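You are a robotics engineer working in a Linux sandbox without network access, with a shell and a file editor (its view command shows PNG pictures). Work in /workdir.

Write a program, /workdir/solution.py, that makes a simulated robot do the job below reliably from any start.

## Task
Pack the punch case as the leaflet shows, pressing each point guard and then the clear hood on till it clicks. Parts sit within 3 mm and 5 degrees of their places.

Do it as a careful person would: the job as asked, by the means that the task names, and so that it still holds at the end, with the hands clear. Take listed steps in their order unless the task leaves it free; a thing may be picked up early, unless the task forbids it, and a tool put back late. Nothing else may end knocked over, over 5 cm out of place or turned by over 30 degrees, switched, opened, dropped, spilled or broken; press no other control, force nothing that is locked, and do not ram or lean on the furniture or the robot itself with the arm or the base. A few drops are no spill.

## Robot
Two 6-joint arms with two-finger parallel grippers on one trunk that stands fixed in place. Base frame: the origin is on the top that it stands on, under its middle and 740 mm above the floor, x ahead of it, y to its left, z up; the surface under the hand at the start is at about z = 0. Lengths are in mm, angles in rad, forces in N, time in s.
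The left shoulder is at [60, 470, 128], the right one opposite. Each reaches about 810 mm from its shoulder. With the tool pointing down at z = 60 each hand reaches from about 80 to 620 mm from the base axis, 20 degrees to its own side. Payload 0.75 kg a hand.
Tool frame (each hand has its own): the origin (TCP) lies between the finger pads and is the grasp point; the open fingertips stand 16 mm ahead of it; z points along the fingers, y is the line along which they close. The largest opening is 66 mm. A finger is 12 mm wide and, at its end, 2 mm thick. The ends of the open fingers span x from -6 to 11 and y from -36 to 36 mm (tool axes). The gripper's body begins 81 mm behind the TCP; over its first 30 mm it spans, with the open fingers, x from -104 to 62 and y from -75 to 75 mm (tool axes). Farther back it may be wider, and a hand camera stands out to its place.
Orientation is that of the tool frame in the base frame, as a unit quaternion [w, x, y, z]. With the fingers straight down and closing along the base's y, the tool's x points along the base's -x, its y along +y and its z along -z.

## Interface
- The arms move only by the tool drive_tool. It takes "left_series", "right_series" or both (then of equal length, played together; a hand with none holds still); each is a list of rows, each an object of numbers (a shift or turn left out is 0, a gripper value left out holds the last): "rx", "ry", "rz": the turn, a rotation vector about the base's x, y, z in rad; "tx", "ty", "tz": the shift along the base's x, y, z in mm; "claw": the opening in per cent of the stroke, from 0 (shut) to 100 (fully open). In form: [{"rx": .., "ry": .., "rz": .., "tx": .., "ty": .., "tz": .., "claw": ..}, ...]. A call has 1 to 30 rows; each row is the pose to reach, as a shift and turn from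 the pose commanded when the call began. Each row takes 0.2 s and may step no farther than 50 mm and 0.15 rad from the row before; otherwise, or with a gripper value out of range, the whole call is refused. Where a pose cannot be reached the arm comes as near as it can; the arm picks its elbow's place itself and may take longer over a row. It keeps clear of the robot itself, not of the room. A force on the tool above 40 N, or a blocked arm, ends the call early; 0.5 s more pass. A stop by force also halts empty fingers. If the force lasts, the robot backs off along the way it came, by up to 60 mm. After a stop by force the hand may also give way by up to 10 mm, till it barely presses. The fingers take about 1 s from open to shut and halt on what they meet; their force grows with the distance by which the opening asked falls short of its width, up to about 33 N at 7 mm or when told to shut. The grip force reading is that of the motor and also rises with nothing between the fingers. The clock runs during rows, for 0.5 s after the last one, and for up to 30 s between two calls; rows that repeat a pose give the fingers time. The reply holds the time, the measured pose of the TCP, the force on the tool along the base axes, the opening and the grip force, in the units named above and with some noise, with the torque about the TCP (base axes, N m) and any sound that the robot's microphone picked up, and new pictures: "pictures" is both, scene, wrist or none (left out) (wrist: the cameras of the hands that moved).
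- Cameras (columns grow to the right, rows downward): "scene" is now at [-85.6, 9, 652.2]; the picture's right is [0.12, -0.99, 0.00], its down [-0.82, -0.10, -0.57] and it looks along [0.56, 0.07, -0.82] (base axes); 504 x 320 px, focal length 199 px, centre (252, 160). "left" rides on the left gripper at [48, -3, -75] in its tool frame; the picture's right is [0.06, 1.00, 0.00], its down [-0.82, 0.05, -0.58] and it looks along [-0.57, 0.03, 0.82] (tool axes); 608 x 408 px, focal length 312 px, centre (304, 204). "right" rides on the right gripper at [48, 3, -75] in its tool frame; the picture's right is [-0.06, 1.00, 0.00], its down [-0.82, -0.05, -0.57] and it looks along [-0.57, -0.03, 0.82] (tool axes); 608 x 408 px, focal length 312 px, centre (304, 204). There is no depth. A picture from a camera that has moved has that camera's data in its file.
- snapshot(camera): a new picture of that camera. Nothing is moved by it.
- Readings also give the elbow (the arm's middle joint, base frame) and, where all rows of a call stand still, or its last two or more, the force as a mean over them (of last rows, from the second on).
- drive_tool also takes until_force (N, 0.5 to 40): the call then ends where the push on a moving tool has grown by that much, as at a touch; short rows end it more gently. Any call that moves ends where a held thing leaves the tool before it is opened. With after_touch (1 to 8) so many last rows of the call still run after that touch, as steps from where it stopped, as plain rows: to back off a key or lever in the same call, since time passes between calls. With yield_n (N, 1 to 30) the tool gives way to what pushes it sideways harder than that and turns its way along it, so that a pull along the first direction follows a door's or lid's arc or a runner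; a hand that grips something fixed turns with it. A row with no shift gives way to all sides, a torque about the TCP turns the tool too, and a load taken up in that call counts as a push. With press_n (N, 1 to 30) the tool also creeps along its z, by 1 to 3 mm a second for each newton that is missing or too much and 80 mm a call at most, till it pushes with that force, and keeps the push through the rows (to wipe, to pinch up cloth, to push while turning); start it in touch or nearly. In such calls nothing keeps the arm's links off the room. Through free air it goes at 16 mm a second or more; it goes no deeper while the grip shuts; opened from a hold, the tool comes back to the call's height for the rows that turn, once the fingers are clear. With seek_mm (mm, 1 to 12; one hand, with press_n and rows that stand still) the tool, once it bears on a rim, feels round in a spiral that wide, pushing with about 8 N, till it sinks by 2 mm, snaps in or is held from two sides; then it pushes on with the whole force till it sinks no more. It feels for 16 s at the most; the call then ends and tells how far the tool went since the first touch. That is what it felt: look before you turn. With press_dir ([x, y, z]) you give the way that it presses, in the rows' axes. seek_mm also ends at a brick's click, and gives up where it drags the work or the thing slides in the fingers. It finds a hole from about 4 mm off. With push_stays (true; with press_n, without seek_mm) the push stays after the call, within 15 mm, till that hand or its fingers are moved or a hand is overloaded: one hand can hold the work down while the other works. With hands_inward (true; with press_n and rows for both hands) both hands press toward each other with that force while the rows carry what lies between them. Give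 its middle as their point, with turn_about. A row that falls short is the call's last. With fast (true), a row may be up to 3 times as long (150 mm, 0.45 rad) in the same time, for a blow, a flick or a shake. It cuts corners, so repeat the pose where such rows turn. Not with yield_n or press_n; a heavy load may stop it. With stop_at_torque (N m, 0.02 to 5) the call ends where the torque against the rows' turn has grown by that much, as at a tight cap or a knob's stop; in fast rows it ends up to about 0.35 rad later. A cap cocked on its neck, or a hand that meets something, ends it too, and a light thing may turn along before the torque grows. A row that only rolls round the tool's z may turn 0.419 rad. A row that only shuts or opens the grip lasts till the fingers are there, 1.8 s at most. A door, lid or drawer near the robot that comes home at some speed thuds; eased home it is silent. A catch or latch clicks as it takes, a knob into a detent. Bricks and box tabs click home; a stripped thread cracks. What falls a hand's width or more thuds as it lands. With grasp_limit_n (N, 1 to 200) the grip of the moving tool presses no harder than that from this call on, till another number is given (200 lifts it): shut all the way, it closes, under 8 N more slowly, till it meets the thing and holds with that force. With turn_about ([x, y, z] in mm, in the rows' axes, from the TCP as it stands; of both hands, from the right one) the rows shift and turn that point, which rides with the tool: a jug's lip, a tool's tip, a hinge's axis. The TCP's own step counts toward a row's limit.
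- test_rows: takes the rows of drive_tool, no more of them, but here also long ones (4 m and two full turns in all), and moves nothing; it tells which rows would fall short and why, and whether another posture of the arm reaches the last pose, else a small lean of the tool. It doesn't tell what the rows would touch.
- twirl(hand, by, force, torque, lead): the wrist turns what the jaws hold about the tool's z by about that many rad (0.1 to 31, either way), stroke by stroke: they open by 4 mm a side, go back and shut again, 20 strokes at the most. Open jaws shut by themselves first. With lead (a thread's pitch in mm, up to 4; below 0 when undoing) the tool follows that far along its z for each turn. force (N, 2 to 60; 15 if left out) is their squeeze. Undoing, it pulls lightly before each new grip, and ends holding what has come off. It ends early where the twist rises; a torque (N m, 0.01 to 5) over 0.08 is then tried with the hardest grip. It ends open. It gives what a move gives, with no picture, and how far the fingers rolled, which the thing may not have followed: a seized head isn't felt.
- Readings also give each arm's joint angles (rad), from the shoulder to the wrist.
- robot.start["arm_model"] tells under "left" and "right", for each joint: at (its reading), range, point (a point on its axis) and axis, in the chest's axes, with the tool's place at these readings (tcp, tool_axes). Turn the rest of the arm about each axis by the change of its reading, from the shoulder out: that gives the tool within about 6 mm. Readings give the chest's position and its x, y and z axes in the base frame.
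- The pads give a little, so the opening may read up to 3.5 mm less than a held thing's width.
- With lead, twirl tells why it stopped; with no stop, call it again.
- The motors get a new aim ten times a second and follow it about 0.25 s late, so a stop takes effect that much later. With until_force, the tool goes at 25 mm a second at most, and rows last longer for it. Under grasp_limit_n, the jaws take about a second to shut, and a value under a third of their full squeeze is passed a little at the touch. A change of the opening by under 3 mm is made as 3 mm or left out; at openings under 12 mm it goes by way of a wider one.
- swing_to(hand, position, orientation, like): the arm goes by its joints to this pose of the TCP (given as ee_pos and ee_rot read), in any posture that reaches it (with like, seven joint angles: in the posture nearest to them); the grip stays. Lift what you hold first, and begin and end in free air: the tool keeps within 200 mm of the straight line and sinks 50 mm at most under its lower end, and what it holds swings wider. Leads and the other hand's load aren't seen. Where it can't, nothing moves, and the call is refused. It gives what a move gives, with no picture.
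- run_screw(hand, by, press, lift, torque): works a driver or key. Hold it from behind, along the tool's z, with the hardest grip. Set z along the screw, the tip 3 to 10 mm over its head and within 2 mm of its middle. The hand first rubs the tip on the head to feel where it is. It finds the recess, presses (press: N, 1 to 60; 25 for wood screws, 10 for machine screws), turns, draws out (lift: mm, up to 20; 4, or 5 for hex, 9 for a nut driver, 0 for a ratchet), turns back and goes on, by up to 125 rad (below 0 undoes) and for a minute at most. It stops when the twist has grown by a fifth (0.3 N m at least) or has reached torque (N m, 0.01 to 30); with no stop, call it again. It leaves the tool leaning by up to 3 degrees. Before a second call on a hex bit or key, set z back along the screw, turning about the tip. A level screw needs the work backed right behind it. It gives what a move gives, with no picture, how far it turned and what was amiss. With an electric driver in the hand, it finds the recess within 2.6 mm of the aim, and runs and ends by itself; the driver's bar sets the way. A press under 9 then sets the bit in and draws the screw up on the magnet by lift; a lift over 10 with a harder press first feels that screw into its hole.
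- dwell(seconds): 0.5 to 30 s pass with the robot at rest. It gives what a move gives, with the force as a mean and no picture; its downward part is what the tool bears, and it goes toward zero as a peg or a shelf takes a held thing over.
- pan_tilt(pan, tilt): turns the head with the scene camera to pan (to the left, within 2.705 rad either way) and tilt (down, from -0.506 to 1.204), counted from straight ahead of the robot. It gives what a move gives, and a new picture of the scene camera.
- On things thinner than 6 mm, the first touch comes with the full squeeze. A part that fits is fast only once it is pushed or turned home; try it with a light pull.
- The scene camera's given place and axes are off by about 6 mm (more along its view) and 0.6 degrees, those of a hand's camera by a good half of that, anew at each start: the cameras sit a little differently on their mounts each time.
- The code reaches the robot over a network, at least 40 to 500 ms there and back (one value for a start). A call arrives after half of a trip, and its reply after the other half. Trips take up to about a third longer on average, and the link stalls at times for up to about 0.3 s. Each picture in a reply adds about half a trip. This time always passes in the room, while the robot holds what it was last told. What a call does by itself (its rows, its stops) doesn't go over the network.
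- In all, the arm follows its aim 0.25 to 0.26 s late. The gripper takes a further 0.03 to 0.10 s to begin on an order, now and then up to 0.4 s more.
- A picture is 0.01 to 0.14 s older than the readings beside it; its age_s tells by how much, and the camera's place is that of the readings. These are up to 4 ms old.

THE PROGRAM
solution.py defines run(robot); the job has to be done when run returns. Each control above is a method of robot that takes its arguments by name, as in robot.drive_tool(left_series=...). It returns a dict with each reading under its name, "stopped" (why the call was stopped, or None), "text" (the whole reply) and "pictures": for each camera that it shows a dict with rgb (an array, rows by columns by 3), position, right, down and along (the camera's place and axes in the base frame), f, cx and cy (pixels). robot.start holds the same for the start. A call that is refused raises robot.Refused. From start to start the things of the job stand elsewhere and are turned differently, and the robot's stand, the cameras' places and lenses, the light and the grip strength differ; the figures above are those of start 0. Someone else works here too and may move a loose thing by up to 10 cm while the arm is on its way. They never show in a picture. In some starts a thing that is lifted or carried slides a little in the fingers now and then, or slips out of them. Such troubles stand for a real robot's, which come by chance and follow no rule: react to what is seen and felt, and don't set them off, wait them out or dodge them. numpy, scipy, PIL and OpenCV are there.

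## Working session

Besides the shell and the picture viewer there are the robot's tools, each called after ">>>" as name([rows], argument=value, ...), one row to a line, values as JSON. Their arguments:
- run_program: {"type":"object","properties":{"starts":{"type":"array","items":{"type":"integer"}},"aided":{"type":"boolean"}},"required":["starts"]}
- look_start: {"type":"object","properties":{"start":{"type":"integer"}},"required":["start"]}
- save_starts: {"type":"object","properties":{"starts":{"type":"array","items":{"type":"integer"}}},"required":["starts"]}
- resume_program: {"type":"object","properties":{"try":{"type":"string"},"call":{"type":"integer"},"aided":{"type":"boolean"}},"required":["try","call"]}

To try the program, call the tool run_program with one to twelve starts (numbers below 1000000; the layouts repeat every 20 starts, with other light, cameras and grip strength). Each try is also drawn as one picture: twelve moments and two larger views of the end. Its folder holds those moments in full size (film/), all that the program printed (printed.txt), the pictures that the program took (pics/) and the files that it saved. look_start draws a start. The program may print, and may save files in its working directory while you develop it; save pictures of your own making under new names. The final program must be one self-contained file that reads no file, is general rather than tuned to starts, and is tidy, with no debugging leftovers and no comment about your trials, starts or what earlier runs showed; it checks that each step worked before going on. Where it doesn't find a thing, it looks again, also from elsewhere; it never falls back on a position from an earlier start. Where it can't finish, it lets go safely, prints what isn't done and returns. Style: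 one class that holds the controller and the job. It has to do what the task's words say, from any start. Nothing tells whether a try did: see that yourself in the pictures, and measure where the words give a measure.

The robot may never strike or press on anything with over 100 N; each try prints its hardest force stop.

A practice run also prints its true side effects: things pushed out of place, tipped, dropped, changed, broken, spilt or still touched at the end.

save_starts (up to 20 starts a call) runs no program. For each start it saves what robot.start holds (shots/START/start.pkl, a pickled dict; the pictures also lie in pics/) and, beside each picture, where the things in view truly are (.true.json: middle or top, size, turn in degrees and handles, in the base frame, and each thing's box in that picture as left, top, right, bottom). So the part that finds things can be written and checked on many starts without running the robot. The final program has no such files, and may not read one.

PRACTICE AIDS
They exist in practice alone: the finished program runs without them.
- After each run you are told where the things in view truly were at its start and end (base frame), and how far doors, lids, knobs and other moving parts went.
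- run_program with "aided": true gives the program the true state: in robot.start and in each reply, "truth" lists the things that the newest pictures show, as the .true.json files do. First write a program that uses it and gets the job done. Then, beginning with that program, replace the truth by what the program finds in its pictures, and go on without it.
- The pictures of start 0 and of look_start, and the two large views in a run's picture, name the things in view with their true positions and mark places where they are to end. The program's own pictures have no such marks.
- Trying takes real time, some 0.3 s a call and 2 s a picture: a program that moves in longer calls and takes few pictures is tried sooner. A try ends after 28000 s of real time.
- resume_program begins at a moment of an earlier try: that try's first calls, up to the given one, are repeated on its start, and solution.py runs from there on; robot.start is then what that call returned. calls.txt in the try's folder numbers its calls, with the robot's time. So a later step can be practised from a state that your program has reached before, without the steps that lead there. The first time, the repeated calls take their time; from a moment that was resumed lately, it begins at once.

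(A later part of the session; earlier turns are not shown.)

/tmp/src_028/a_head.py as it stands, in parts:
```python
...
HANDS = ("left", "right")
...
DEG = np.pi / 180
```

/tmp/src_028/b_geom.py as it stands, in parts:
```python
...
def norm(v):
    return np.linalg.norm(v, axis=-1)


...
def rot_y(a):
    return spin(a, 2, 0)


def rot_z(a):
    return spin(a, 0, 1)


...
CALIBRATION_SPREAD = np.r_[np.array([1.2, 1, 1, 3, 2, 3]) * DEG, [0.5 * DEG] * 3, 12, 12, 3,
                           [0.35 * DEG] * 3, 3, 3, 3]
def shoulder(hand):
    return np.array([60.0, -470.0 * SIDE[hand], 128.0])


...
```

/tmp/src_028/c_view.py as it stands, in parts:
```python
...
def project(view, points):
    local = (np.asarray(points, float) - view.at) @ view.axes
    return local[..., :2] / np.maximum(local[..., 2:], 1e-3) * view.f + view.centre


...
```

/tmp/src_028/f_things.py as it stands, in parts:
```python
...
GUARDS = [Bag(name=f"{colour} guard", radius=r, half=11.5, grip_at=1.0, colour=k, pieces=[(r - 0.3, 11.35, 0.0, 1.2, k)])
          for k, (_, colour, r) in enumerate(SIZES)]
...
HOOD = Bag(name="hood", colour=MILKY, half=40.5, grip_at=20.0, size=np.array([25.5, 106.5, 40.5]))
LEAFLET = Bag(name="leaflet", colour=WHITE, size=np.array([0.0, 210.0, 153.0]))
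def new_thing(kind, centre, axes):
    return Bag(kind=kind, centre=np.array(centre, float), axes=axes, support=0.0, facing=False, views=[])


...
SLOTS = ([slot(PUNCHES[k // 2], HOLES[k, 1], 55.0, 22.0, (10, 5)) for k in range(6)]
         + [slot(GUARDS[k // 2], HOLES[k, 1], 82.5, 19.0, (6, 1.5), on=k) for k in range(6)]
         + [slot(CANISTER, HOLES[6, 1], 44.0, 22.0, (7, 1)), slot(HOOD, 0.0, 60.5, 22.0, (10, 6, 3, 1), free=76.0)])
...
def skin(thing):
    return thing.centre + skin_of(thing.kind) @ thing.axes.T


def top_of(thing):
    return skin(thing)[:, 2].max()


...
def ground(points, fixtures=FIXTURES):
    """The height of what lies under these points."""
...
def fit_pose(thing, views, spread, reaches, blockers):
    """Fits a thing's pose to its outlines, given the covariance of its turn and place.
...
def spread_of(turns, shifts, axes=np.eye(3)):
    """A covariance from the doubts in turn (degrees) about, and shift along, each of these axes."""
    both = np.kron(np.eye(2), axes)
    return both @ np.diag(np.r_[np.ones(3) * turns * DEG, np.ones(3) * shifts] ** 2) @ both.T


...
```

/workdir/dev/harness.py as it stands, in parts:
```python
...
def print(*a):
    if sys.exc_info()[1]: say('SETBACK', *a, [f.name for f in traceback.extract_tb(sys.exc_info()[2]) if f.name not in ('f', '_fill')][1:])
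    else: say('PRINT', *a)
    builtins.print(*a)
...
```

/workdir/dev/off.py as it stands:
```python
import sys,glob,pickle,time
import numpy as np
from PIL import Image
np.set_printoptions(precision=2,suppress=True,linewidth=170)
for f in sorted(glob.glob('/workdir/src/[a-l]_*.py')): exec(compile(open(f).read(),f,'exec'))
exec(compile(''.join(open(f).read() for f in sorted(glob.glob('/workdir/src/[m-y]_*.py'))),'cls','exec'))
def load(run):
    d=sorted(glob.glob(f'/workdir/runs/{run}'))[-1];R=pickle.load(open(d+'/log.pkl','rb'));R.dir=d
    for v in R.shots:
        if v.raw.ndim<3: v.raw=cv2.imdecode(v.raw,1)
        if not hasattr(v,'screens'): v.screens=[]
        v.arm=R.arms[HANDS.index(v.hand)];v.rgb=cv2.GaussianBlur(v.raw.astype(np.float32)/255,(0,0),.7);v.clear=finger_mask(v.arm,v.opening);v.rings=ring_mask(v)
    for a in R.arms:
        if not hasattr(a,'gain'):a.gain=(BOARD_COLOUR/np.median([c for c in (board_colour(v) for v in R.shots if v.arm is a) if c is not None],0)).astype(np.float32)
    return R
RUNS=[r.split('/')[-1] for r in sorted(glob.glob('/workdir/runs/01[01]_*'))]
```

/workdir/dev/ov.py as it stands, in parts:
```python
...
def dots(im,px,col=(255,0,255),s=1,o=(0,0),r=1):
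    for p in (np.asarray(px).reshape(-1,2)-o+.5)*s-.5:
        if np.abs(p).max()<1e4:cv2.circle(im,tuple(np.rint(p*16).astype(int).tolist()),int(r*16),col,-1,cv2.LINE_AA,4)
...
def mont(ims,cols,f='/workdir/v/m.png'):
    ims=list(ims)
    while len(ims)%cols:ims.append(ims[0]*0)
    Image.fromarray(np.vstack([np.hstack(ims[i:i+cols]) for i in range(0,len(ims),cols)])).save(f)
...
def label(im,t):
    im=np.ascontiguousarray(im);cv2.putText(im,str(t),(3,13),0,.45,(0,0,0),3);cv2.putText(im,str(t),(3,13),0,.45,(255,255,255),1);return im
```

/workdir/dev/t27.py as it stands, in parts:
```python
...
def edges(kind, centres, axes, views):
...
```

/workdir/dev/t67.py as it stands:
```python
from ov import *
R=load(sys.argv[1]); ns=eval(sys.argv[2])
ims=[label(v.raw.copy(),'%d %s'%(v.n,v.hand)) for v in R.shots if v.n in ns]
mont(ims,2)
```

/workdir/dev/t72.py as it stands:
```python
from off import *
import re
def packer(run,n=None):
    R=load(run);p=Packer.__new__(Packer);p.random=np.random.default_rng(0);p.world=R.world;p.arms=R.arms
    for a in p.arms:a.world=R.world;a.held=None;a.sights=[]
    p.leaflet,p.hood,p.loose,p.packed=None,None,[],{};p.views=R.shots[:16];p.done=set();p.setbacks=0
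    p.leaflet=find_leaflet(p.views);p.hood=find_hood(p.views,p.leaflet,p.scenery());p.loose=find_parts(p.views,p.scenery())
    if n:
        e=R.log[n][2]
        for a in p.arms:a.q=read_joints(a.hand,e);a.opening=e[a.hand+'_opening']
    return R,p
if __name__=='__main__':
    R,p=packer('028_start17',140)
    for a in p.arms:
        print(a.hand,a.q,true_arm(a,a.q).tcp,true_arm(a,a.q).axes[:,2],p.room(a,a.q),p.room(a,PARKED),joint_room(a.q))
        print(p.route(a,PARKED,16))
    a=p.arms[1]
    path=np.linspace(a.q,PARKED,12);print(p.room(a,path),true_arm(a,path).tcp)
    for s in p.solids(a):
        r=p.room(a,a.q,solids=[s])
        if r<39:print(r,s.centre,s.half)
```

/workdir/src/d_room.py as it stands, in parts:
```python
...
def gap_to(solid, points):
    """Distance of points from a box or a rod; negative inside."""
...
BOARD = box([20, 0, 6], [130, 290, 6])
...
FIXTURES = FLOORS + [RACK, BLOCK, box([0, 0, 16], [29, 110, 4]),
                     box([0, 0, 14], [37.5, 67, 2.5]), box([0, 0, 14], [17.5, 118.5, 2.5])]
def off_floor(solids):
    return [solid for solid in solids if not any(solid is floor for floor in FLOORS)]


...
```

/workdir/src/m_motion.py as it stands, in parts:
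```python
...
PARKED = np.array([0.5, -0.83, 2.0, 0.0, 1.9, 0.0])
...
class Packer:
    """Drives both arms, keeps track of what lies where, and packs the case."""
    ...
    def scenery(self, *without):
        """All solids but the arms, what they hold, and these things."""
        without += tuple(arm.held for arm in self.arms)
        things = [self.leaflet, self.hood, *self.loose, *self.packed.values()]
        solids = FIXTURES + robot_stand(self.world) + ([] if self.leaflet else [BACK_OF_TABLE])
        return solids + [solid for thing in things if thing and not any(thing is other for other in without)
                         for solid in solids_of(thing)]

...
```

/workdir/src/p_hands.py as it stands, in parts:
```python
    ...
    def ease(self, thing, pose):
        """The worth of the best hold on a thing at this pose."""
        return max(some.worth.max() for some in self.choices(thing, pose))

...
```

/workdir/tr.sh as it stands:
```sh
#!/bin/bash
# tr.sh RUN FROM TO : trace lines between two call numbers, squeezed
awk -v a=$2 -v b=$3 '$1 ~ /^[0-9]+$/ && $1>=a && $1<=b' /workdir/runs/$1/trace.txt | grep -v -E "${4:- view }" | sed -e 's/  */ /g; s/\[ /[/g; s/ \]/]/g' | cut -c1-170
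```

```bash
cd /workdir && cp -r src src_030 && cat > dev/t83.py <<'E'
# synthetic plan test: one lying guard anywhere
from off import *
def synth(origin,rng):
    p=Packer.__new__(Packer);p.random=np.random.default_rng(0);p.world=Bag(origin=np.array([*origin,0.]),axes=np.eye(3))
    p.arms=[Bag(hand=h,world=p.world,q=PARKED,fit=np.zeros(18),held=None,opening=66.) for h in HANDS]
    for a in p.arms:a.fit[:6]=rng.normal(0,1,6)*CALIBRATION_SPREAD[:6]*.7
    ax=rot_y(30*DEG);p.leaflet=new_thing(LEAFLET,np.array([188.5,0,2])+153*ax[:,2],ax)
    p.hood=new_thing(HOOD,[105,0,52.5],np.eye(3));p.loose=[];p.packed={k:new_thing(SLOTS[k].kind,SLOTS[k].centre,np.eye(3)) for k in range(6)};p.done=set();p.setbacks=0
    return p
def case(seed):
    rng=np.random.default_rng(seed)
    origin=[(190,10),(290,10),(290,60),(190,-40),(290,-40),(340,10)][rng.integers(6)]
    p=synth(origin,rng);k=rng.choice([0,0,1,1,2]);kind=GUARDS[k]
    while True:
        c=np.array([rng.uniform(-155,180),rng.uniform(-355,140),0]);yaw=rng.uniform(0,2*np.pi)
        c[2]=ground(c,[BOARD])+kind.radius
        t=new_thing(kind,c,rot_z(yaw)@rot_y(np.pi/2));P=skin(t)
        b=c+p.world.origin
        if np.ptp(ground(P,[BOARD]))>0 or b[0]<35 or norm(b[:2])<85 or norm((b-shoulder('right'))[:2])<130:continue
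        if c[2]>12 and rng.uniform()<.75:continue
        if min(gap_to(s,P).min() for s in off_floor(p.scenery()))<8 or (c[2]<12 and gap_to(BOARD,P).min()<1):continue
        break
    p.loose=[t];return p,t,SLOTS[6+2*k]
if __name__=='__main__':
    bad=0;t0=time.time();N=range(int(sys.argv[1]),int(sys.argv[2]))
    for seed in N:
        p,t,slot=case(seed);e=p.ease(t,t)
        if e<6:
            bad+=e==-np.inf;print(seed,p.world.origin[:2],t.kind.name,t.centre,'yaw %.0f'%(np.degrees(np.arctan2(t.axes[1,2],t.axes[0,2]))%180),'edge %.1f'%gap_to(BOARD,skin(t)).min(),'ease %.1f'%e)
    print(bad,len(N),time.time()-t0)
E
cd dev && python3 t83.py 0 300
```

```text
22 [290. -40.] red guard [164.16 107.31   7.  ] yaw 177 edge 2.3 ease -inf
35 [190.  10.] red guard [-154.66 -333.4     7.  ] yaw 10 edge 49.0 ease -inf
59 [290. -40.] yellow guard [ 60.06 113.23  20.5 ] yaw 164 edge 0.0 ease 5.9
71 [340.  10.] red guard [167.97 -92.37   7.  ] yaw 117 edge 6.8 ease -inf
89 [340.  10.] yellow guard [  30.56 -305.5     8.5 ] yaw 147 edge 2.2 ease -inf
152 [290. -40.] red guard [161.82  50.6    7.  ] yaw 81 edge 3.1 ease -inf
163 [290.  60.] green guard [ 51.84 -91.72  22.  ] yaw 115 edge 0.0 ease -inf
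190 [290.  10.] yellow guard [168.12 -32.59   8.5 ] yaw 108 edge 6.7 ease -inf
199 [290.  60.] yellow guard [170.15  57.56   8.5 ] yaw 79 edge 9.6 ease -inf
204 [290. -40.] yellow guard [160.13  -5.79   8.5 ] yaw 89 edge 1.6 ease -inf
238 [190. -40.] yellow guard [ -78.47 -310.52    8.5 ] yaw 19 edge 8.8 ease -inf
258 [190. -40.] red guard [-124.13 -217.16    7.  ] yaw 120 edge 2.3 ease -inf
11 300 21.13970375061035
```

```bash
cd /workdir && cat dev/sub.py dev/t74.py dev/x_all.py dev/x_late.py && cd dev && python3 t74.py 030_start22 right 243 250
```

```text
def sub(f,a,b,n=1):
    f='/workdir/'+f; s=open(f).read(); assert s.count(a)>=1,(f,a); open(f,'w').write(s.replace(a,b) if n==0 else s.replace(a,b,n))
def between(f,a,z,b):
    """replace from marker a up to (not including) marker z"""
    f='/workdir/'+f; s=open(f).read(); i=s.index(a); j=s.index(z,i) if z else len(s); open(f,'w').write(s[:i]+b+s[j:])
from off import *
R=load(sys.argv[1]);hand=sys.argv[2];a=R.arms[HANDS.index(hand)];a.world=R.world
for n in range(int(sys.argv[3]),int(sys.argv[4])):
    e=R.log[n][2];q=read_joints(hand,e);t=true_arm(a,q)
    aim=e.get('_aims');aim=aim[HANDS.index(hand)] if aim else q
    print(n,R.log[n][0][:5],t.tcp+t.axes@FINGERTIP,t.axes[:,2],'y',t.axes[:,1],'F',e[hand+'_ft_force'],'lag',((aim-q-droop(hand,q))*1000).round(),e[hand+'_opening'])
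print(q)
def experiment(p):
    p.pack()
_cs = closed_side
def closed_side(hood, views, blockers):
    v = _cs(hood, views, blockers); say('side vote', v)
    return -v if views[0].arm.world.origin[0] < 230 else v
def experiment(p):
    p.packed = {k: new_thing(s.kind, s.centre, s.axes) for k, s in enumerate(SLOTS[:LAST])}; p.done = set(range(LAST))
    globals()['PATIENCE'] = 1
    p.pack()
243 drive [ -20.1  -300.52   58.78] [-0.38  0.22 -0.9 ] y [-0.87  0.23  0.43] F [11.8, 7.6, -2.2] lag [ 0. 16.  4. -3. -2.  3.] 47.2
244 drive [ -37.02 -303.35   35.72] [-0.3   0.4  -0.87] y [0.68 0.73 0.11] F [12.7, 4.6, -4.0] lag [ 0. 13.  3. -2. -1.  1.] 47.2
245 drive [ -37.86 -304.42   32.99] [-0.28  0.42 -0.87] y [0.82 0.57 0.01] F [-1.2, -0.8, 1.0] lag [-0.  5. -4. -1.  2.  4.] 47.2
246 drive [ -40.51 -304.4    20.74] [-0.29  0.41 -0.86] y [ 0.82  0.57 -0.  ] F [1.4, 1.0, -4.1] lag [-1. -2. -7. -5.  5.  4.] 33.9
247 drive [ -38.56 -304.38    9.16] [-0.29  0.42 -0.86] y [0.82 0.58 0.01] F [-3.3, -5.9, 8.6] lag [ 2.  6. -0. -2. -8.  7.] 33.1
248 drive [ -38.19 -304.14    8.82] [-0.29  0.42 -0.86] y [0.81 0.58 0.01] F [-6.6, -8.9, 21.0] lag [  5.  23.  -1.  -4. -14.  21.] 32.4
249 drive [ -38.68 -304.41    8.89] [-0.29  0.43 -0.86] y [0.82 0.58 0.01] F [-2.2, -3.3, 4.0] lag [ 0. 13.  3. -2. -2.  0.] 33.5
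[0.31 0.07 2.38 0.64 0.98 0.8 ]
```

```bash
cd /workdir && grep -n -E "SETBACK|===|PRINT|DETOUR|STOPPED" runs/030_start27/trace.txt | cut -c1-200; echo; grep -n -E "SETBACK|===|PRINT|DETOUR|STOPPED" runs/030_start37/trace.txt | cut -c1-200
```

```text
39:31 === slot 0
62:62 === slot 1
85:88 === slot 2
108:114 === slot 3
137:155 === slot 4
166:189 === slot 5
217:266 === slot 6
269:329 === slot 7
271:330 SETBACK setback: the red guard is not where it was ['advance', 'fill', 'next_part', 'inspect']
305:355 === slot 7
338:399 === slot 8
378:445 === slot 9
392:460 DETOUR 2 0.2 s
432:515 === slot 10
466:560 === slot 11
500:604 === slot 12
523:633 === slot 13
532:644 SETBACK setback: no room to take the hood by its ends ['advance', 'fill', 'upright_hood', 'plan_swing']
555:672 === slot 13
567:688 SETBACK setback: the hood is not in its place ['advance', 'fill', 'check']
590:714 === slot 13
599:722 SETBACK setback: no room to take the hood by its ends ['advance', 'fill', 'upright_hood', 'plan_swing']
621:748 === slot 13
622:748 SETBACK setback: the hood is not to be seen ['advance', 'fill', 'upright_hood', 'inspect_hood']
644:775 === slot 13
653:783 SETBACK setback: no room to take the hood by its ends ['advance', 'fill', 'upright_hood', 'plan_swing']
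676:811 === slot 13
685:820 SETBACK setback: no room to take the hood by its ends ['advance', 'fill', 'upright_hood', 'plan_swing']
707:845 === slot 13
818:1023 PRINT the case is packed

39:30 === slot 0
71:75 === slot 1
94:107 === slot 2
117:129 === slot 3
149:178 === slot 4
172:209 === slot 5
195:233 === slot 6
228:272 === slot 7
262:315 === slot 8
295:355 === slot 9
329:401 === slot 10
363:445 === slot 11
398:490 === slot 12
421:514 === slot 13
492:621 SETBACK setback: the hand is held off its place ['advance', 'fill', 'upright_hood', 'closed_on_top', 'touch', 'settle']
514:646 === slot 13
515:646 SETBACK setback: the hood is not to be seen ['advance', 'fill', 'upright_hood', 'inspect_hood']
538:671 === slot 13
553:696 SETBACK setback: the fingers did not close on the hood ['advance', 'fill', 'take']
575:724 === slot 13
622:814 PRINT the case is packed
```

```bash
cd /workdir && ./tr.sh 030_start27 633 1023 ' view |settle|hold|IN [0-9] |IN 1[012]|grip' | head -120
```

```text
633 === slot 13
641 hood [133.26 118.18 36.56] [0.99 -0.13 -0.] yaw -7.6 sup 1.04
644 closed True 38.11658607590262
644 SETBACK setback: no room to take the hood by its ends ['advance', 'fill', 'upright_hood', 'plan_swing']
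672 IN 13 True [-1.59 0.92 0.19] tilt 3.1 sup 0.43/423
672 stock leaflet [266. -0. 135.] [0.5 0. 0.9] 0.78
672 stock None
672 stock canister [174. 38. 11.] [-0. 1. 0.] 0.51
672 === slot 13
676 touch [0. 40. 115.] -3 [-1.43 40.66 117.83]
681 descended [-3.3 45.12 94.51] [5.7, -9.8, 1.2]
682 levelled
685 IN 13 False [0.47 -0.81 8.24] tilt 0.3 sup 0.15/174
686 IN 13 False [0.96 -0.08 5.4] tilt 0.8 sup 0.20/242
688 IN 13 False [2.78 0.05 0.06] tilt 1.3 sup 0.30/358
688 SETBACK setback: the hood is not in its place ['advance', 'fill', 'check']
714 IN 13 False [1.56 -0.46 3.6] tilt 2.0 sup 0.29/509
714 stock leaflet [266. -0. 136.] [0.5 0. 0.9] 0.87
714 stock hood [134. 119. 37.] [1. -0.1 -0.] 1.05
714 stock canister [175. 61. 11.] [0. 1. 0.] 0.51
714 === slot 13
718 hood [133.32 117.98 36.12] [0.99 -0.13 -0.] yaw -7.6 sup 1.23
722 closed True 21.613154227062402
722 SETBACK setback: no room to take the hood by its ends ['advance', 'fill', 'upright_hood', 'plan_swing']
748 IN 13 False [1.78 0.49 4.03] tilt 1.8 sup 0.31/438
748 stock leaflet [266. -0. 136.] [0.5 0. 0.9] 0.80
748 stock None
748 === slot 13
748 SETBACK setback: the hood is not to be seen ['advance', 'fill', 'upright_hood', 'inspect_hood']
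775 IN 13 False [1.71 0.97 1.6] tilt 1.7 sup 0.33/486
775 stock leaflet [266. -1. 136.] [0.5 0. 0.9] 0.88
775 stock hood [134. 119. 37.] [1. -0.1 0.] 1.08
775 === slot 13
779 hood [133.52 118.61 36.69] [0.99 -0.14 -0.] yaw -7.8 sup 0.98
783 closed True 31.032067670863924
783 SETBACK setback: no room to take the hood by its ends ['advance', 'fill', 'upright_hood', 'plan_swing']
811 IN 13 False [0.95 -0.09 4.72] tilt 1.1 sup 0.23/543
811 stock leaflet [266. -0. 135.] [0.5 0. 0.9] 0.88
811 stock hood [135. 119. 37.] [1. -0.1 0.] 0.89
811 stock canister [173. 13. 11.] [0. 1. 0.] 0.51
811 === slot 13
816 hood [133.47 118.4 36.55] [0.99 -0.14 -0.] yaw -7.8 sup 0.90
820 closed True 37.131274612808184
820 SETBACK setback: no room to take the hood by its ends ['advance', 'fill', 'upright_hood', 'plan_swing']
845 IN 13 False [2.35 0.05 6.06] tilt 0.5 sup 0.36/441
845 stock leaflet [267. 0. 135.] [0.5 0. 0.9] 0.87
845 stock hood [134. 119. 37.] [1. -0.1 0.] 0.88
845 === slot 13
849 hood [133.17 118.23 36.47] [0.99 -0.13 -0.] yaw -7.6 sup 1.11
854 closed True 48.0
854 SWING [0. 0. 30.5] [82. 0. 83. 0. 1. -0.5] {'roll': 22, 'lean': 43, 'skew': -20, 'twist': 90, 'tip': -22}
857 still hood True 2 0.57/108
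864 both (0, 0) [163.4 114.2 36.46 -0.13 0. 0.5] [179.19 221.58 35.9] [149.29 8.26 37.68] gap 215.4 [2.2, 1.4, -0.4] [-4.3, -5.8, 0.2]
865 both (0, 9.5) [163.4 114.2 36.46 -0.13 0. 0.5] [176.49 221.47 35.99] [149.5 8.27 36.21] gap 214.9 [-1.4, 11.7, -1.9] [-11.5, -20.2, -4.5]
866 both (9.5, 9.5) [163.4 114.2 99.44 -0.13 1. 0.5] [177.77 220.76 97.4] [149.85 8.27 92.96] gap 214.4 [-1.5, 12.1, -2.6] [-3.2, -11.2, -3.3]
868 both (9.5, 9.5) [82. 0. 99.44 0. 1. -0.5] [84.48 107.81 99.36] [84.28 -106.58 96.89] gap 214.4 [0.9, 10.7, 1.7] [6.3, -7.2, 1.9]
869 both (9.5, 9.5) [82. 0. 83. 0. 1. -0.5] [87.67 107.45 88.1] [89.58 -107.01 87.41] gap 214.5 [6.1, 7.4, 3.8] [6.8, -7.3, 1.8]
870 both (9.5, 9.5) [82. 0. 79. 0. 1. -0.5] [89.08 107.25 87.27] [88.68 -107.2 85.46] gap 214.5 [4.8, 8.3, 4.5] [0.7, -14.8, 3.8]
871 both (9.5, 0) [82. 0. 86.36 0. 1. -0.5] [85.5 108.5 87.8] [84.16 -107.16 86.03] gap 215.7 [4.0, -0.5, 1.6] [4.3, 3.0, 0.6]
872 both (0, 0) [82. 0. 86.36 0. 1. -0.5] [81.74 121.4 86.47] [82.54 -120.46 85.73] gap 241.9 [1.2, -1.1, 0.0] [3.6, 2.7, -1.4]
883 hood [85.55 0.33 52.01] [-0. -0. 1.] yaw -0.2 sup 1.30
891 touch [85.55 0.33 92.51] 8 [84.56 1.05 84.53]
892 closed False False
892 SWING [-15.5 0. 8.] [116. 40. 53. 0. 1. -0.5] {'roll': 22, 'lean': 35, 'skew': 20, 'twist': -90, 'tip': 7}
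896 still hood True 2 0.74/119
902 both (0, 0) [101.05 0.27 44.02 -0. 0. 0.5] [103.32 107.65 44.45] [100.44 -107.73 43.84] gap 215.4 [-0.3, 1.3, -2.1] [-6.3, -5.8, -3.1]
903 both (0, 9.5) [101.05 0.27 44.02 -0. 0. 0.5] [103.13 107.07 44.6] [102.21 -106.99 43.68] gap 214.1 [8.9, 5.0, 2.2] [0.0, -11.3, -0.6]
904 both (9.5, 9.5) [101.05 0.27 87.51 -0. 1. 0.5] [102.4 107.35 87.83] [100.24 -106.95 83.51] gap 214.4 [-5.2, 12.9, -5.1] [-3.3, -12.5, -5.1]
905 both (9.5, 9.5) [116. 40. 87.51 0. 1. -0.5] [117.83 146.31 89.25] [117.61 -67.93 84.73] gap 214.3 [5.5, 5.8, 1.0] [5.2, -5.7, -2.7]
906 both (9.5, 9.5) [116. 40. 53. 0. 1. -0.5] [115.79 146.94 52.34] [117.39 -67.39 51.48] gap 214.3 [-5.0, 12.5, -4.8] [-6.3, -16.4, -3.5]
907 both (9.5, 9.5) [116. 40. 49. 0. 1. -0.5] [118.26 147.07 52.06] [118.48 -66.92 50.68] gap 214.0 [-5.2, 13.1, -0.1] [0.7, -8.7, -0.3]
908 both (9.5, 9.5) [116. 40. 45. 0. 1. -0.5] [119.61 147.08 52.04] [119.09 -67.27 49.93] gap 214.4 [-0.3, 14.0, 3.3] [0.8, -10.8, 2.6]
909 both (9.5, 9.5) [116. 40. 41. 0. 1. -0.5] [121.34 146.8 50.24] [120.09 -67.24 48.86] gap 214.1 [-3.4, 15.6, 7.1] [3.3, -9.6, 5.8]
910 both (9.5, 0) [116. 40. 49.55 0. 1. -0.5] [119.07 148.02 50.82] [116.55 -67.3 49.11] gap 215.3 [9.4, -4.7, 0.3] [8.8, 6.7, 2.3]
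911 both (0, 0) [116. 40. 49.55 0. 1. -0.5] [116.43 161.04 50.58] [115.8 -81.66 47.5] gap 242.7 [-1.6, -0.9, -1.5] [4.8, 4.1, -0.1]
923 hood [107.61 40.66 36.67] [1. -0.01 -0.] yaw -0.7 sup 1.18
923 SWING [0. 0. 30.5] [116. 40. 83. 0. 1. -0.5] {'roll': 22, 'lean': 35, 'skew': 32, 'twist': -90, 'tip': 7}
926 still hood True 2 0.59/140
933 both (0, 0) [138.1 40.31 36.65 -0.01 0. 0.5] [139.09 148.95 35.41] [137.99 -67.14 36.23] gap 216.1 [-5.7, 4.0, -3.1] [1.6, 1.5, -1.9]
934 both (0, 9.5) [138.1 40.31 36.65 -0.01 0. 0.5] [142.34 147.98 36.13] [137.73 -67.03 36.52] gap 215.1 [4.0, 9.0, 0.4] [-5.5, -16.7, -3.0]
935 both (9.5, 9.5) [138.1 40.31 99.44 -0.01 1. 0.5] [139.72 148.48 95.95] [138.34 -66.96 96.12] gap 215.5 [-7.2, 14.1, -6.1] [5.3, -6.3, -0.4]
936 both (9.5, 9.5) [116. 40. 99.44 0. 1. -0.5] [118.01 148.43 98.12] [118.56 -66.71 97.81] gap 215.1 [1.7, 10.9, -1.8] [-1.1, -14.5, -3.9]
937 both (9.5, 9.5) [116. 40. 83. 0. 1. -0.5] [118.95 148.21 82.98] [119.28 -66.83 83.6] gap 215.0 [4.4, 8.5, -0.3] [1.7, -9.5, 0.2]
938 both (9.5, 9.5) [116. 40. 79. 0. 1. -0.5] [119.5 147.61 81.67] [121.47 -67.51 82.11] gap 215.1 [-2.0, 11.4, 0.4] [-0.8, -14.1, -0.6]
939 both (9.5, 9.5) [116. 40. 75. 0. 1. -0.5] [120.58 147.47 80.03] [120.93 -67.53 81.21] gap 215.0 [2.5, 10.9, 3.5] [-0.2, -12.2, 4.0]
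940 both (9.5, 0) [116. 40. 80.62 0. 1. -0.5] [118.17 148.44 80.24] [116.96 -67.61 80.93] gap 216.0 [1.3, 1.4, -1.4] [-7.4, -9.8, -3.8]
941 both (0, 0) [116. 40. 80.62 0. 1. -0.5] [115.23 161.34 79.32] [116.46 -80.43 79.89] gap 241.8 [-3.1, 0.7, -3.4] [7.5, 7.3, 0.6]
952 hood [115.06 41.01 51.8] [-0. -0. 1.] yaw -0.1 sup 1.09
959 touch [115.06 41.01 92.3] 8 [115.33 40.55 93.89]
960 closed True False
960 MOVE hood left w38 lean 36 wd 51 direct
962 still hood True 1 0.76/32
981 lower 11.9 foot [-0.91 0.8 35.8] tilt 0.8 F [-0.1, -1.7, -4.6]
985 sunk [-0.27 0.63 0.81] tilt 0.2 [-2.3, 1.9, -5.4]
995 touch [0. 40. 115.] -3 [0.26 40.15 115.64]
998 descended [0.68 40.28 101.51] [1.2, -2.2, 3.7]
999 levelled
1002 IN 13 True [0.11 0.72 0.07] tilt 0.6 sup 0.64/134
1010 touch [-0.14 0.36 102.] 1 [-0.97 1.83 103.34]
1011 tip [-0.86 1.31 102.] [-1.8, 1.4, 2.0] lag [-0. 17. 4. -2. 1. 2.]
1012 tip [-0.8 1.84 101.41] [-2.9, 4.9, 5.4] lag [0. 28. 8. -2. 2. 2.]
1013 tip [-0.8 1.84 101.23] [4.3, -10.9, 18.6] lag [0. 38. 14. -2. 2. 2.]
1014 tip [-0.9 2.03 101.04] [3.9, -8.9, 20.5] lag [0. 49. 20. -2. 3. 2.]
1015 TEXT heard: snap
1015 tip [-0.96 1.14 100.09] [1.7, -2.7, 21.9] lag [-1. 58. 24. -1. 9. 2.]
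1016 tip [-0.69 1.35 103.32] [-6.8, 14.0, -6.6] lag [-1. -2. 2. 0. -6. 3.]
1020 IN 13 True [-0.28 -0.79 -3.42] tilt 0.2 sup 0.54/147
1023 PRINT the case is packed
1023 real 2644 cpu 462
```

```bash
cd /workdir && ./tr.sh 030_start37 514 814 ' view |IN [0-9] |IN 1[012]' | head -130; ls runs/030_start37 runs/030_start37/film | head -40
```

```text
514 === slot 13
519 hood [124.1 78.06 36.67] [1. 0.08 0.] yaw 4.3 sup 0.82
524 closed False -16.0
524 SWING [0. 0. 30.5] [93.68 75.76 83. 0.08 1. 0.5] {'roll': 22, 'lean': 35, 'skew': -20, 'twist': 90, 'tip': 0}
527 still hood True 2 0.63/118
529 settle 0.71 [0.05 0.85 -0.57]
532 settle 0.49 [-0.27 0.27 0.05]
533 both (0, 0) [93.68 75.76 36.63 0.08 0. -0.5] [85.55 181.76 36.78] [102.68 -32.23 35.11] gap 214.7 [0.2, 0.6, -1.9] [3.8, 2.7, -0.3]
534 both (0, 9.5) [93.68 75.76 36.63 0.08 0. -0.5] [86.34 181.99 37.39] [103.97 -31.66 37.07] gap 214.4 [-2.8, 10.5, -1.8] [-1.5, -14.0, -3.2]
535 both (9.5, 9.5) [93.68 75.76 99.44 0.08 1. -0.5] [88.33 183.02 99.01] [102.1 -31.69 92.43] gap 215.3 [4.7, 9.5, 0.5] [6.6, -6.1, -2.5]
536 both (9.5, 9.5) [93.68 75.76 99.44 0.08 1. 0.5] [85.3 182.64 99.89] [101.82 -31.54 97.88] gap 214.8 [-1.9, 10.6, -1.7] [-5.3, -15.2, -2.8]
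537 both (9.5, 9.5) [93.68 75.76 83. 0.08 1. 0.5] [85.19 181.89 85.8] [104.61 -32.31 80.77] gap 215.1 [-12.0, 16.2, -3.8] [13.2, -1.8, 0.5]
538 both (9.5, 9.5) [93.68 75.76 79. 0.08 1. 0.5] [86.73 181.09 84.86] [104.53 -32.98 77.84] gap 214.9 [2.6, 9.0, 4.5] [-2.9, -16.2, -2.6]
539 both (9.5, 9.5) [93.68 75.76 75. 0.08 1. 0.5] [86.25 181.23 80.75] [104.5 -32.56 73.12] gap 214.7 [-7.4, 15.6, 1.9] [10.3, -4.9, 0.9]
540 both (9.5, 9.5) [93.68 75.76 71. 0.08 1. 0.5] [85.12 181.32 74.69] [102.4 -32.65 68.76] gap 214.7 [-5.2, 12.8, 0.7] [13.4, -2.1, 2.4]
541 both (9.5, 9.5) [93.68 75.76 67. 0.08 1. 0.5] [85.06 181.63 71.64] [102.79 -32.56 66.25] gap 215.0 [-1.6, 10.9, 3.9] [8.6, -5.2, 1.1]
542 both (9.5, 9.5) [93.68 75.76 63. 0.08 1. 0.5] [85.28 181.62 71.36] [103.18 -32.54 65.95] gap 215.0 [-8.6, 16.0, 4.1] [4.9, -12.2, 2.8]
543 both (9.5, 9.5) [93.68 75.76 59. 0.08 1. 0.5] [85.96 181.62 67.56] [103.86 -32.2 64.56] gap 214.6 [-4.6, 15.9, 4.1] [13.3, -2.8, 8.0]
544 both (9.5, 0) [93.68 75.76 66.06 0.08 1. 0.5] [86.68 182.18 67.63] [102.18 -32.09 64.71] gap 214.8 [1.7, -0.2, 0.4] [-0.7, -2.1, -1.6]
545 both (0, 0) [93.68 75.76 66.06 0.08 1. 0.5] [83.66 196.77 64.34] [101.86 -45.28 62.69] gap 242.7 [-5.6, 2.2, -4.7] [-1.1, 0.3, -4.5]
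555 hood [95.85 75.07 52.04] [0. -0. 1.] yaw 6.0 sup 1.14
560 settle 1.21 [-0.85 0.46 -1.06]
561 touch [95.85 75.07 92.54] 8 [96.05 75.4 84.08]
562 closed False False
562 SWING [15.5 0. 8.] [82. 40. 53. 0. 1. 0.5] {'roll': 22, 'lean': 35, 'skew': -20, 'twist': 90, 'tip': 0}
565 still hood True 2 0.56/131
567 settle 0.54 [0.14 0.29 -0.64]
569 settle 0.67 [0.64 -0.48 -0.17]
570 both (0, 0) [80.43 73.48 44.05 0.1 0. -0.5] [70.68 180.26 43.52] [91.89 -33.81 43.92] gap 215.1 [-0.9, 0.9, -3.2] [2.0, -0.6, -0.8]
571 both (0, 9.5) [80.43 73.48 44.05 0.1 0. -0.5] [71.03 180.05 43.88] [91.71 -33.66 44.73] gap 214.7 [-0.9, 11.7, -2.3] [-3.8, -16.1, -1.9]
572 both (9.5, 9.5) [80.43 73.48 87.51 0.1 1. -0.5] [70.56 180.2 87.77] [91.8 -33.27 81.72] gap 214.6 [4.0, 8.1, 0.6] [-1.5, -14.5, -5.3]
573 both (9.5, 9.5) [82. 40. 87.51 0. 1. 0.5] [83.05 147.52 86.37] [82.29 -66.92 87.15] gap 214.4 [2.2, 8.2, -2.4] [2.8, -9.3, -0.1]
574 both (9.5, 9.5) [82. 40. 53. 0. 1. 0.5] [82.76 147.56 53.95] [83.9 -67.03 55.08] gap 214.6 [3.0, 10.2, -0.9] [-3.0, -12.7, -2.4]
575 both (9.5, 9.5) [82. 40. 49. 0. 1. 0.5] [83.45 147.29 51.39] [84.8 -67.11 52.95] gap 214.4 [-0.6, 12.8, -1.0] [-3.4, -15.4, 1.5]
576 both (9.5, 9.5) [82. 40. 45. 0. 1. 0.5] [83.51 147.4 50.81] [84.83 -67.15 52.81] gap 214.6 [6.8, 8.4, 5.6] [-0.6, -12.7, 3.6]
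577 both (9.5, 0) [82. 40. 51.81 0. 1. 0.5] [82.85 146.6 51.73] [82.64 -68.16 52.13] gap 214.8 [-3.0, 3.5, -3.0] [2.2, -0.9, 0.3]
578 both (0, 0) [82. 40. 51.81 0. 1. 0.5] [82.45 161.1 53.13] [81.25 -81.18 50.01] gap 242.3 [6.5, -3.2, -1.2] [3.1, 2.5, -1.8]
587 hood [93.16 40.14 36.52] [-1. -0. -0.] yaw 0.1 sup 1.16
587 SWING [0. 0. 30.5] [82. 40. 83. 0. 1. 0.5] {'roll': 22, 'lean': 35, 'skew': 20, 'twist': -90, 'tip': 7}
591 still hood True 2 0.57/101
593 settle 1.03 [0.69 -1.03 0.75]
595 settle 1.06 [1.25 -0.24 0.71]
596 both (0, 0) [62.66 40.11 36.51 0. 0. -0.5] [63.03 147.85 35.96] [63.77 -67.46 34.77] gap 215.3 [-4.9, 5.7, -3.6] [1.7, 0.4, -2.3]
597 both (0, 9.5) [62.66 40.11 36.51 0. 0. -0.5] [63.71 148.01 36.35] [65.79 -66.85 37.34] gap 214.9 [0.8, 10.3, 0.6] [0.7, -11.2, -0.5]
598 both (9.5, 9.5) [62.66 40.11 99.44 0. 1. -0.5] [63. 147.33 99.56] [63.3 -67.73 97.01] gap 215.1 [-0.5, 12.4, -5.0] [-1.0, -11.0, -3.5]
599 both (9.5, 9.5) [82. 40. 99.44 0. 1. 0.5] [80.15 147.57 100.21] [82.25 -66.91 99.28] gap 214.5 [-10.7, 18.1, -5.7] [-8.6, -17.4, -4.7]
600 both (9.5, 9.5) [82. 40. 83. 0. 1. 0.5] [85.03 147.58 89.13] [87.19 -67.19 88.33] gap 214.8 [8.8, 8.8, 6.5] [10.2, -7.6, 9.7]
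601 both (9.5, 0) [82. 40. 88.73 0. 1. 0.5] [83.82 147.13 88.91] [82.56 -68.13 88.36] gap 215.3 [7.9, -4.2, 1.5] [-3.0, -2.1, -4.2]
602 both (0, 0) [82. 40. 88.73 0. 1. 0.5] [82.93 161.05 89.22] [83.4 -81.54 88.88] gap 242.6 [1.7, -0.6, -2.9] [-0.7, -1.0, -1.8]
613 hood [81.43 38.54 51.21] [0. 0. 1.] yaw 0.6 sup 0.84
621 SETBACK setback: the hand is held off its place ['advance', 'fill', 'upright_hood', 'closed_on_top', 'touch', 'settle']
622 grip 12.0 -> 12.0 0.0
624 grip 77.0 -> 66.0 0.0
646 IN 13 False [1.56 0.57 4.06] tilt 0.7 sup 0.32/431
646 stock leaflet [266. -0. 136.] [0.5 0. 0.9] 0.89
646 stock None
646 === slot 13
646 SETBACK setback: the hood is not to be seen ['advance', 'fill', 'upright_hood', 'inspect_hood']
647 grip 76.5 -> 65.5 0.2
648 grip 77.0 -> 66.0 0.1
671 IN 13 False [0.98 0.61 3.32] tilt 2.4 sup 0.34/501
671 stock leaflet [266. -0. 136.] [0.5 0. 0.9] 0.83
671 stock hood [79. 37. 52.] [-0. -0. 1.] 0.70
671 stock canister [40. -27. 23.] [-0. 1. -0.] 0.54
671 === slot 13
676 hood [80.51 37.36 51.76] [0. -0. 1.] yaw 0.0 sup 0.90
686 settle 1.45 [-0.21 0.55 -2.17]
687 touch [80.51 37.36 92.26] 8 [80.88 36.75 99.42]
688 closed True False
688 MOVE hood left w35 lean 36 wd 51 direct
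690 still hood True 1 0.54/33
691 settle 0.76 [1.04 -0.47 0.2]
694 settle 0.84 [0.67 -0.08 -0.1]
695 grip 0 -> 52.5 33.2
696 grip 0 -> 52.5 32.9
696 SETBACK setback: the fingers did not close on the hood ['advance', 'fill', 'take']
697 grip 63.5 -> 63.7 0.1
699 grip 77.0 -> 66.0 0.0
724 IN 13 False [1.18 0.25 2.55] tilt 2.5 sup 0.31/448
724 stock leaflet [266. -0. 136.] [0.5 0. 0.9] 0.91
724 stock hood [73. 38. 52.] [0. 0. 1.] 0.96
724 === slot 13
730 hood [73.43 38.28 51.35] [0. 0. 1.] yaw -0.0 sup 1.00
737 settle 1.00 [-0.04 -0.37 1.5]
738 touch [73.43 38.28 91.85] 8 [73.77 39.68 94.31]
739 closed True False
739 MOVE hood right w39 lean 24 wd 51 direct
742 still hood True 1 0.73/40
743 settle 0.95 [-0.45 0.78 2.85]
748 settle 1.13 [-0.26 0.41 -0.79]
749 grip 0 -> 50.7 33.2
750 grip 0 -> 50.7 32.9
751 hold n1 False d [0. 0. 0.] turn [0. 0. 0.] sup 0.00/0 open 50.7
752 hold n1 False d [0. 0. 0.] turn [0. 0. 0.] sup 0.00/0 open 50.7
754 hold n1 False d [0. 0. 0.] turn [0. 0. 0.] sup 0.00/0 open 50.7
756 settle 0.56 [-0.17 0.58 -1.16]
758 hold n1 False d [0. 0. 0.] turn [0. 0. 0.] sup 0.00/0 open 50.7
766 settle 3.45 [1.2 -0.11 0.04]
767 lower 11.1 foot [-1.06 -0.79 34.81] tilt 1.1 F [-4.9, -7.8, -5.9]
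771 sunk [-0.29 0.86 2.16] tilt 0.1 [1.8, 3.0, -0.6]
773 grip 62.0 -> 61.9 0.2
780 settle 0.73 [-0.16 0.54 -1.09]
781 touch [0. 40. 115.] -3 [0.28 39.76 117.27]
785 descended [-0.87 42.13 101.71] [1.8, -3.4, 3.3]
786 levelled
789 IN 13 True [-0.4 0.3 -1.22] tilt 0.6 sup 0.53/156
801 settle 0.65 [-0.25 -0.45 -0.97]
802 touch [-0.55 0.71 102.] 1 [-1.3 -0.43 102.74]
803 tip [-0.93 -0.15 102.71] [-2.7, -5.1, 0.4] lag [-0. 19. 2. 1. -0. -0.]
804 tip [-1.45 -0.13 101.16] [-0.2, -0.5, 8.1] lag [-1. 26. 8. -0. -1. -0.]
805 tip [-1.48 -0.26 101.19] [-4.3, -8.4, 8.2] lag [-1. 36. 14. 0. -2. 0.]
806 tip [-1.47 -0.34 101.09] [4.2, 8.6, 23.1] lag [-0. 47. 20. 0. -3. 0.]
807 TEXT heard: snap
807 tip [-1.27 -0.27 100.2] [4.0, 8.4, 25.1] lag [-0. 59. 21. 1. 4. -0.]
808 tip [-1.78 -0.9 100.06] [-3.3, -3.3, -6.0] lag [1. -3. -9. -3. 0. 2.]
812 IN 13 True [0.54 -0.47 -3.33] tilt 1.4 sup 0.67/142
814 PRINT the case is packed
814 real 2101 cpu 316
runs/030_start37:
calls.txt
film
film.png
log.pkl
pics
printed.txt
solution.py
trace.txt

runs/030_start37/film:
00_0s.png
01_50s.png
02_134s.png
03_253s.png
04_396s.png
05_614s.png
06_953s.png
07_1185s.png
08_1459s.png
09_1799s.png
10_2370s.png
11_2817s.png
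```

```bash
cd /workdir && grep -E "closed|SWING" runs/03*/trace.txt runs/028*/trace.txt | cut -c1-150 | grep -v "closed True False" ; grep " view " runs/030_start37/trace.txt | awk '$1>=600 && $1<=700 {printf "%s ",$1}'; cd dev; python3 t67.py 030_start37 "(608,611,612,613,673,675,676,690)"
```

```text
runs/030_start25/trace.txt:575 closed True 16.37952162704184
runs/030_start25/trace.txt:575 SWING [ 0.   0.  30.5] [116.   40.   83.    0.    1.   -0.5] {'roll': 22, 'lean': 35, 'skew': 20, 'twist': -90, 'tip': 
runs/030_start27/trace.txt:644 closed True 38.11658607590262
runs/030_start27/trace.txt:722 closed True 21.613154227062402
runs/030_start27/trace.txt:783 closed True 31.032067670863924
runs/030_start27/trace.txt:820 closed True 37.131274612808184
runs/030_start27/trace.txt:854 closed True 48.0
runs/030_start27/trace.txt:854 SWING [ 0.   0.  30.5] [82.   0.  83.   0.   1.  -0.5] {'roll': 22, 'lean': 43, 'skew': -20, 'twist': 90, 'tip': -22}
runs/030_start27/trace.txt:892 closed False False
runs/030_start27/trace.txt:892 SWING [-15.5   0.    8. ] [116.   40.   53.    0.    1.   -0.5] {'roll': 22, 'lean': 35, 'skew': 20, 'twist': -90, 'tip
runs/030_start27/trace.txt:923 SWING [ 0.   0.  30.5] [116.   40.   83.    0.    1.   -0.5] {'roll': 22, 'lean': 35, 'skew': 32, 'twist': -90, 'tip': 
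runs/030_start29/trace.txt:586 closed False -28.760000092883487
runs/030_start29/trace.txt:586 SWING [ 0.   0.  30.5] [82.  40.  83.   0.   1.   0.5] {'roll': 22, 'lean': 35, 'skew': -20, 'twist': 90, 'tip': 7}
runs/030_start31/trace.txt:711 closed False -40.803138864855406
runs/030_start31/trace.txt:711 SWING [ 0.   0.  30.5] [82.  40.  83.   0.   1.   0.5] {'roll': 22, 'lean': 43, 'skew': -20, 'twist': 90, 'tip': 7}
runs/030_start37/trace.txt:524 closed False -16.0
runs/030_start37/trace.txt:524 SWING [ 0.   0.  30.5] [93.68 75.76 83.    0.08  1.    0.5 ] {'roll': 22, 'lean': 35, 'skew': -20, 'twist': 90, 'tip': 
runs/030_start37/trace.txt:562 closed False False
runs/030_start37/trace.txt:562 SWING [15.5  0.   8. ] [82.  40.  53.   0.   1.   0.5] {'roll': 22, 'lean': 35, 'skew': -20, 'twist': 90, 'tip': 0}
runs/030_start37/trace.txt:587 SWING [ 0.   0.  30.5] [82.  40.  83.   0.   1.   0.5] {'roll': 22, 'lean': 35, 'skew': 20, 'twist': -90, 'tip': 7}
runs/030_start37/trace.txt:621 SETBACK setback: the hand is held off its place ['advance', 'fill', 'upright_hood', 'closed_on_top', 'touch', 'settle']
runs/028_start15/trace.txt:665 closed True 4.2742289477381075
runs/028_start15/trace.txt:665 SWING [ 0.   0.  30.5] [116.  -40.   83.    0.    1.   -0.5] {'roll': 12, 'lean': 35, 'skew': 20, 'twist': -90, 'tip': 
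runs/028_start6/trace.txt:605 closed True 8.612394899810472
runs/028_start6/trace.txt:605 SWING [ 0.   0.  30.5] [82.  40.  83.   0.   1.  -0.5] {'roll': 22, 'lean': 35, 'skew': 32, 'twist': -90, 'tip': -7}
607 612 613 625 626 628 629 630 631 632 634 636 637 639 640 641 642 643 644 649 650 651 652 653 654 655 658 661 662 663 664 667 668 669 670 672 674 676 690 700 
```

View /workdir/v/m.png

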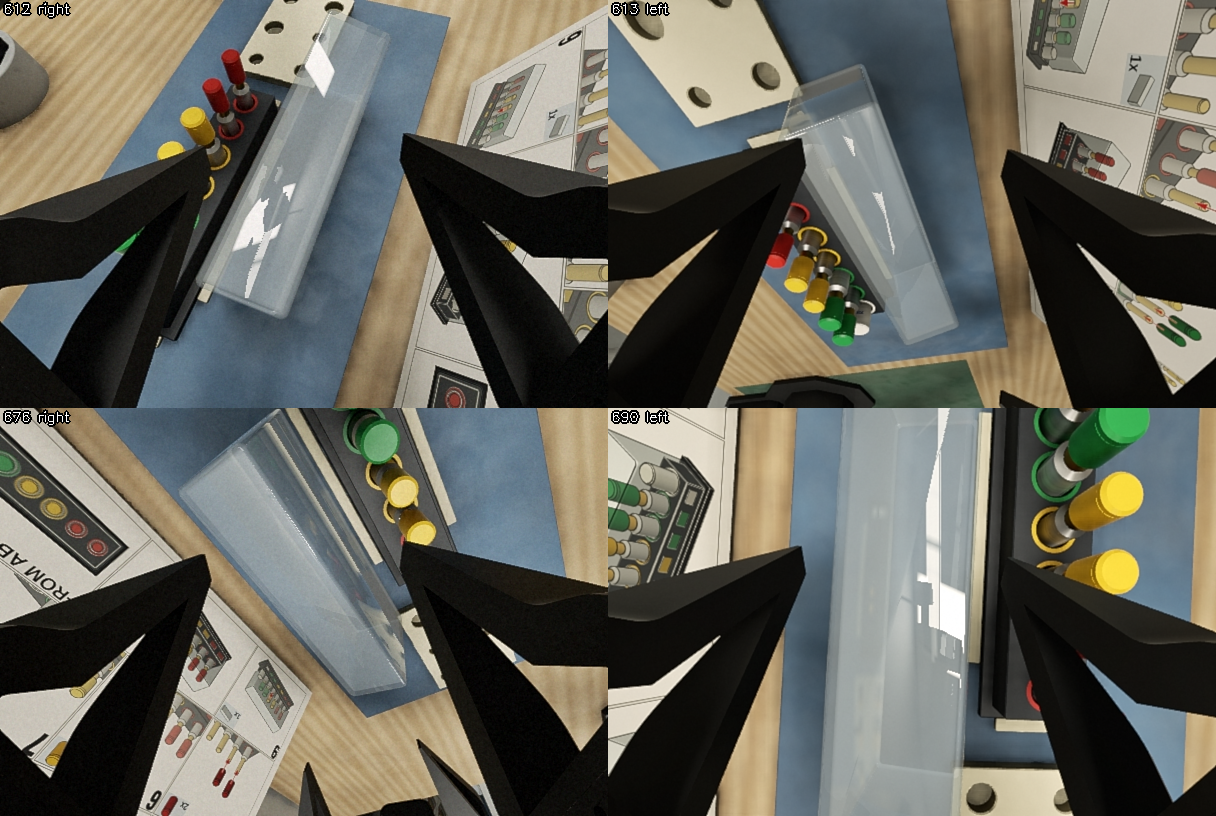

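```bash
cd /workdir && for r in 030_start25 030_start29 030_start31 028_start15 028_start6; do grep -A40 SWING runs/$r/trace.txt | grep -E "SWING| hood \[|both \(9.5, 0\)|touch" | head -4| cut -c1-140; done; cat > dev/t84.py <<'E'
from t72 import *
from ov import *
R=load('030_start37')
V=[v for v in R.shots if v.n in (607,612,613,672,674,676)]
best=[]
for x in (60,66,72,78,84):
  for t in (-20,-14,-8,0,8,14,20):
    h=new_thing(HOOD,[x,38,55],rot_y(t*DEG));fit_pose(h,V,spread_of(4,4),(5,3,2,1.5,1.5),FIXTURES);best.append(h)
best.sort(key=lambda h:-h.support)
for h in best[:4]:print(h.support,h.centre,h.axes[:,2],h.axes[:,1],skin(h)[:,2].min(),top_of(h))
h=best[0];ims=[]
for v in V:
    im=v.raw.copy();dots(im,project(v,h.centre+HOOD.edges[0]@h.axes.T),(255,0,0));ims.append(label(im,v.n))
mont(ims,3)
E
cd dev; python3 t84.py
```

```text
575 SWING [ 0.   0.  30.5] [116.   40.   83.    0.    1.   -0.5] {'roll': 22, 'lean': 35, 'skew': 20, 'twist': -90, 'tip': 0}
589 both (9.5, 0) [116.    40.    84.58   0.     1.    -0.5 ] [117.14 147.98  84.76] [117.42 -67.01  84.5 ] gap 215.0 [4.4, -1.3, 1.1] [3.1,
605 hood [116.19  40.25  51.54] [ 0. -0.  1.] yaw 0.2 sup 1.10
612 touch [116.19  40.25  92.04] 8 [115.21  40.56  93.95]
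586 SWING [ 0.   0.  30.5] [82.  40.  83.   0.   1.   0.5] {'roll': 22, 'lean': 35, 'skew': -20, 'twist': 90, 'tip': 7}
601 both (9.5, 0) [82.   40.   81.17  0.    1.    0.5 ] [ 82.24 146.91  81.57] [ 81.54 -68.56  80.7 ] gap 215.5 [-4.5, 2.9, -4.4] [7.5, 5.5,
611 hood [84.97 39.59 51.54] [-0. -0.  1.] yaw -0.2 sup 0.97
620 touch [84.97 39.59 92.04] 8 [84.71 40.1  93.05]
711 SWING [ 0.   0.  30.5] [82.  40.  83.   0.   1.   0.5] {'roll': 22, 'lean': 43, 'skew': -20, 'twist': 90, 'tip': 7}
726 both (9.5, 0) [82.  40.  86.9  0.   1.   0.5] [ 81.52 147.08  87.57] [ 83.19 -67.6   86.45] gap 214.7 [-0.4, 1.0, -1.3] [10.0, 6.3, 0.9]
737 hood [72.52 39.97 51.75] [-0. -0.  1.] yaw 1.1 sup 1.06
743 touch [72.52 39.97 92.25] 8 [72.3  40.   93.74]
665 SWING [ 0.   0.  30.5] [116.  -40.   83.    0.    1.   -0.5] {'roll': 12, 'lean': 35, 'skew': 20, 'twist': -90, 'tip': -7}
680 both (9.5, 0) [116.   -40.    84.19   0.     1.    -0.5 ] [118.32  67.87  84.51] [ 115.22 -147.01   84.41] gap 214.9 [6.5, -3.3, 1.7] [6
693 hood [118.77 -39.7   51.91] [ 0. -0.  1.] yaw 0.4 sup 1.00
701 touch [118.77 -39.7   92.41] 8 [119.2  -39.52  94.92]
605 SWING [ 0.   0.  30.5] [82.  40.  83.   0.   1.  -0.5] {'roll': 22, 'lean': 35, 'skew': 32, 'twist': -90, 'tip': -7}
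620 both (9.5, 0) [82.   40.   85.46  0.    1.   -0.5 ] [ 83.11 147.13  86.11] [ 84.23 -68.55  85.28] gap 215.7 [1.8, 3.4, -1.1] [-0.4, -7.7
632 hood [80.66 39.7  51.64] [-0.  0.  1.] yaw -0.1 sup 1.05
638 touch [80.66 39.7  92.14] 8 [80.74 40.11 93.1 ]
0.6975780209590365 [73.31 38.2  55.62] [0.21 0.   0.98] [-0.  1. -0.] 10.449303767017497 100.78071498782175
0.6810344443075977 [72.19 38.2  55.97] [0.24 0.   0.97] [-0.  1. -0.] 10.371508554202144 101.5586625553984
0.6631797334897577 [72.18 38.03 55.98] [0.24 0.   0.97] [-0.  1. -0.] 10.466610870390944 101.49716491000765
0.654837358059506 [73.03 37.86 55.68] [ 0.22 -0.    0.98] [-0.  1.  0.] 10.459009305486326 100.89902899392885
```

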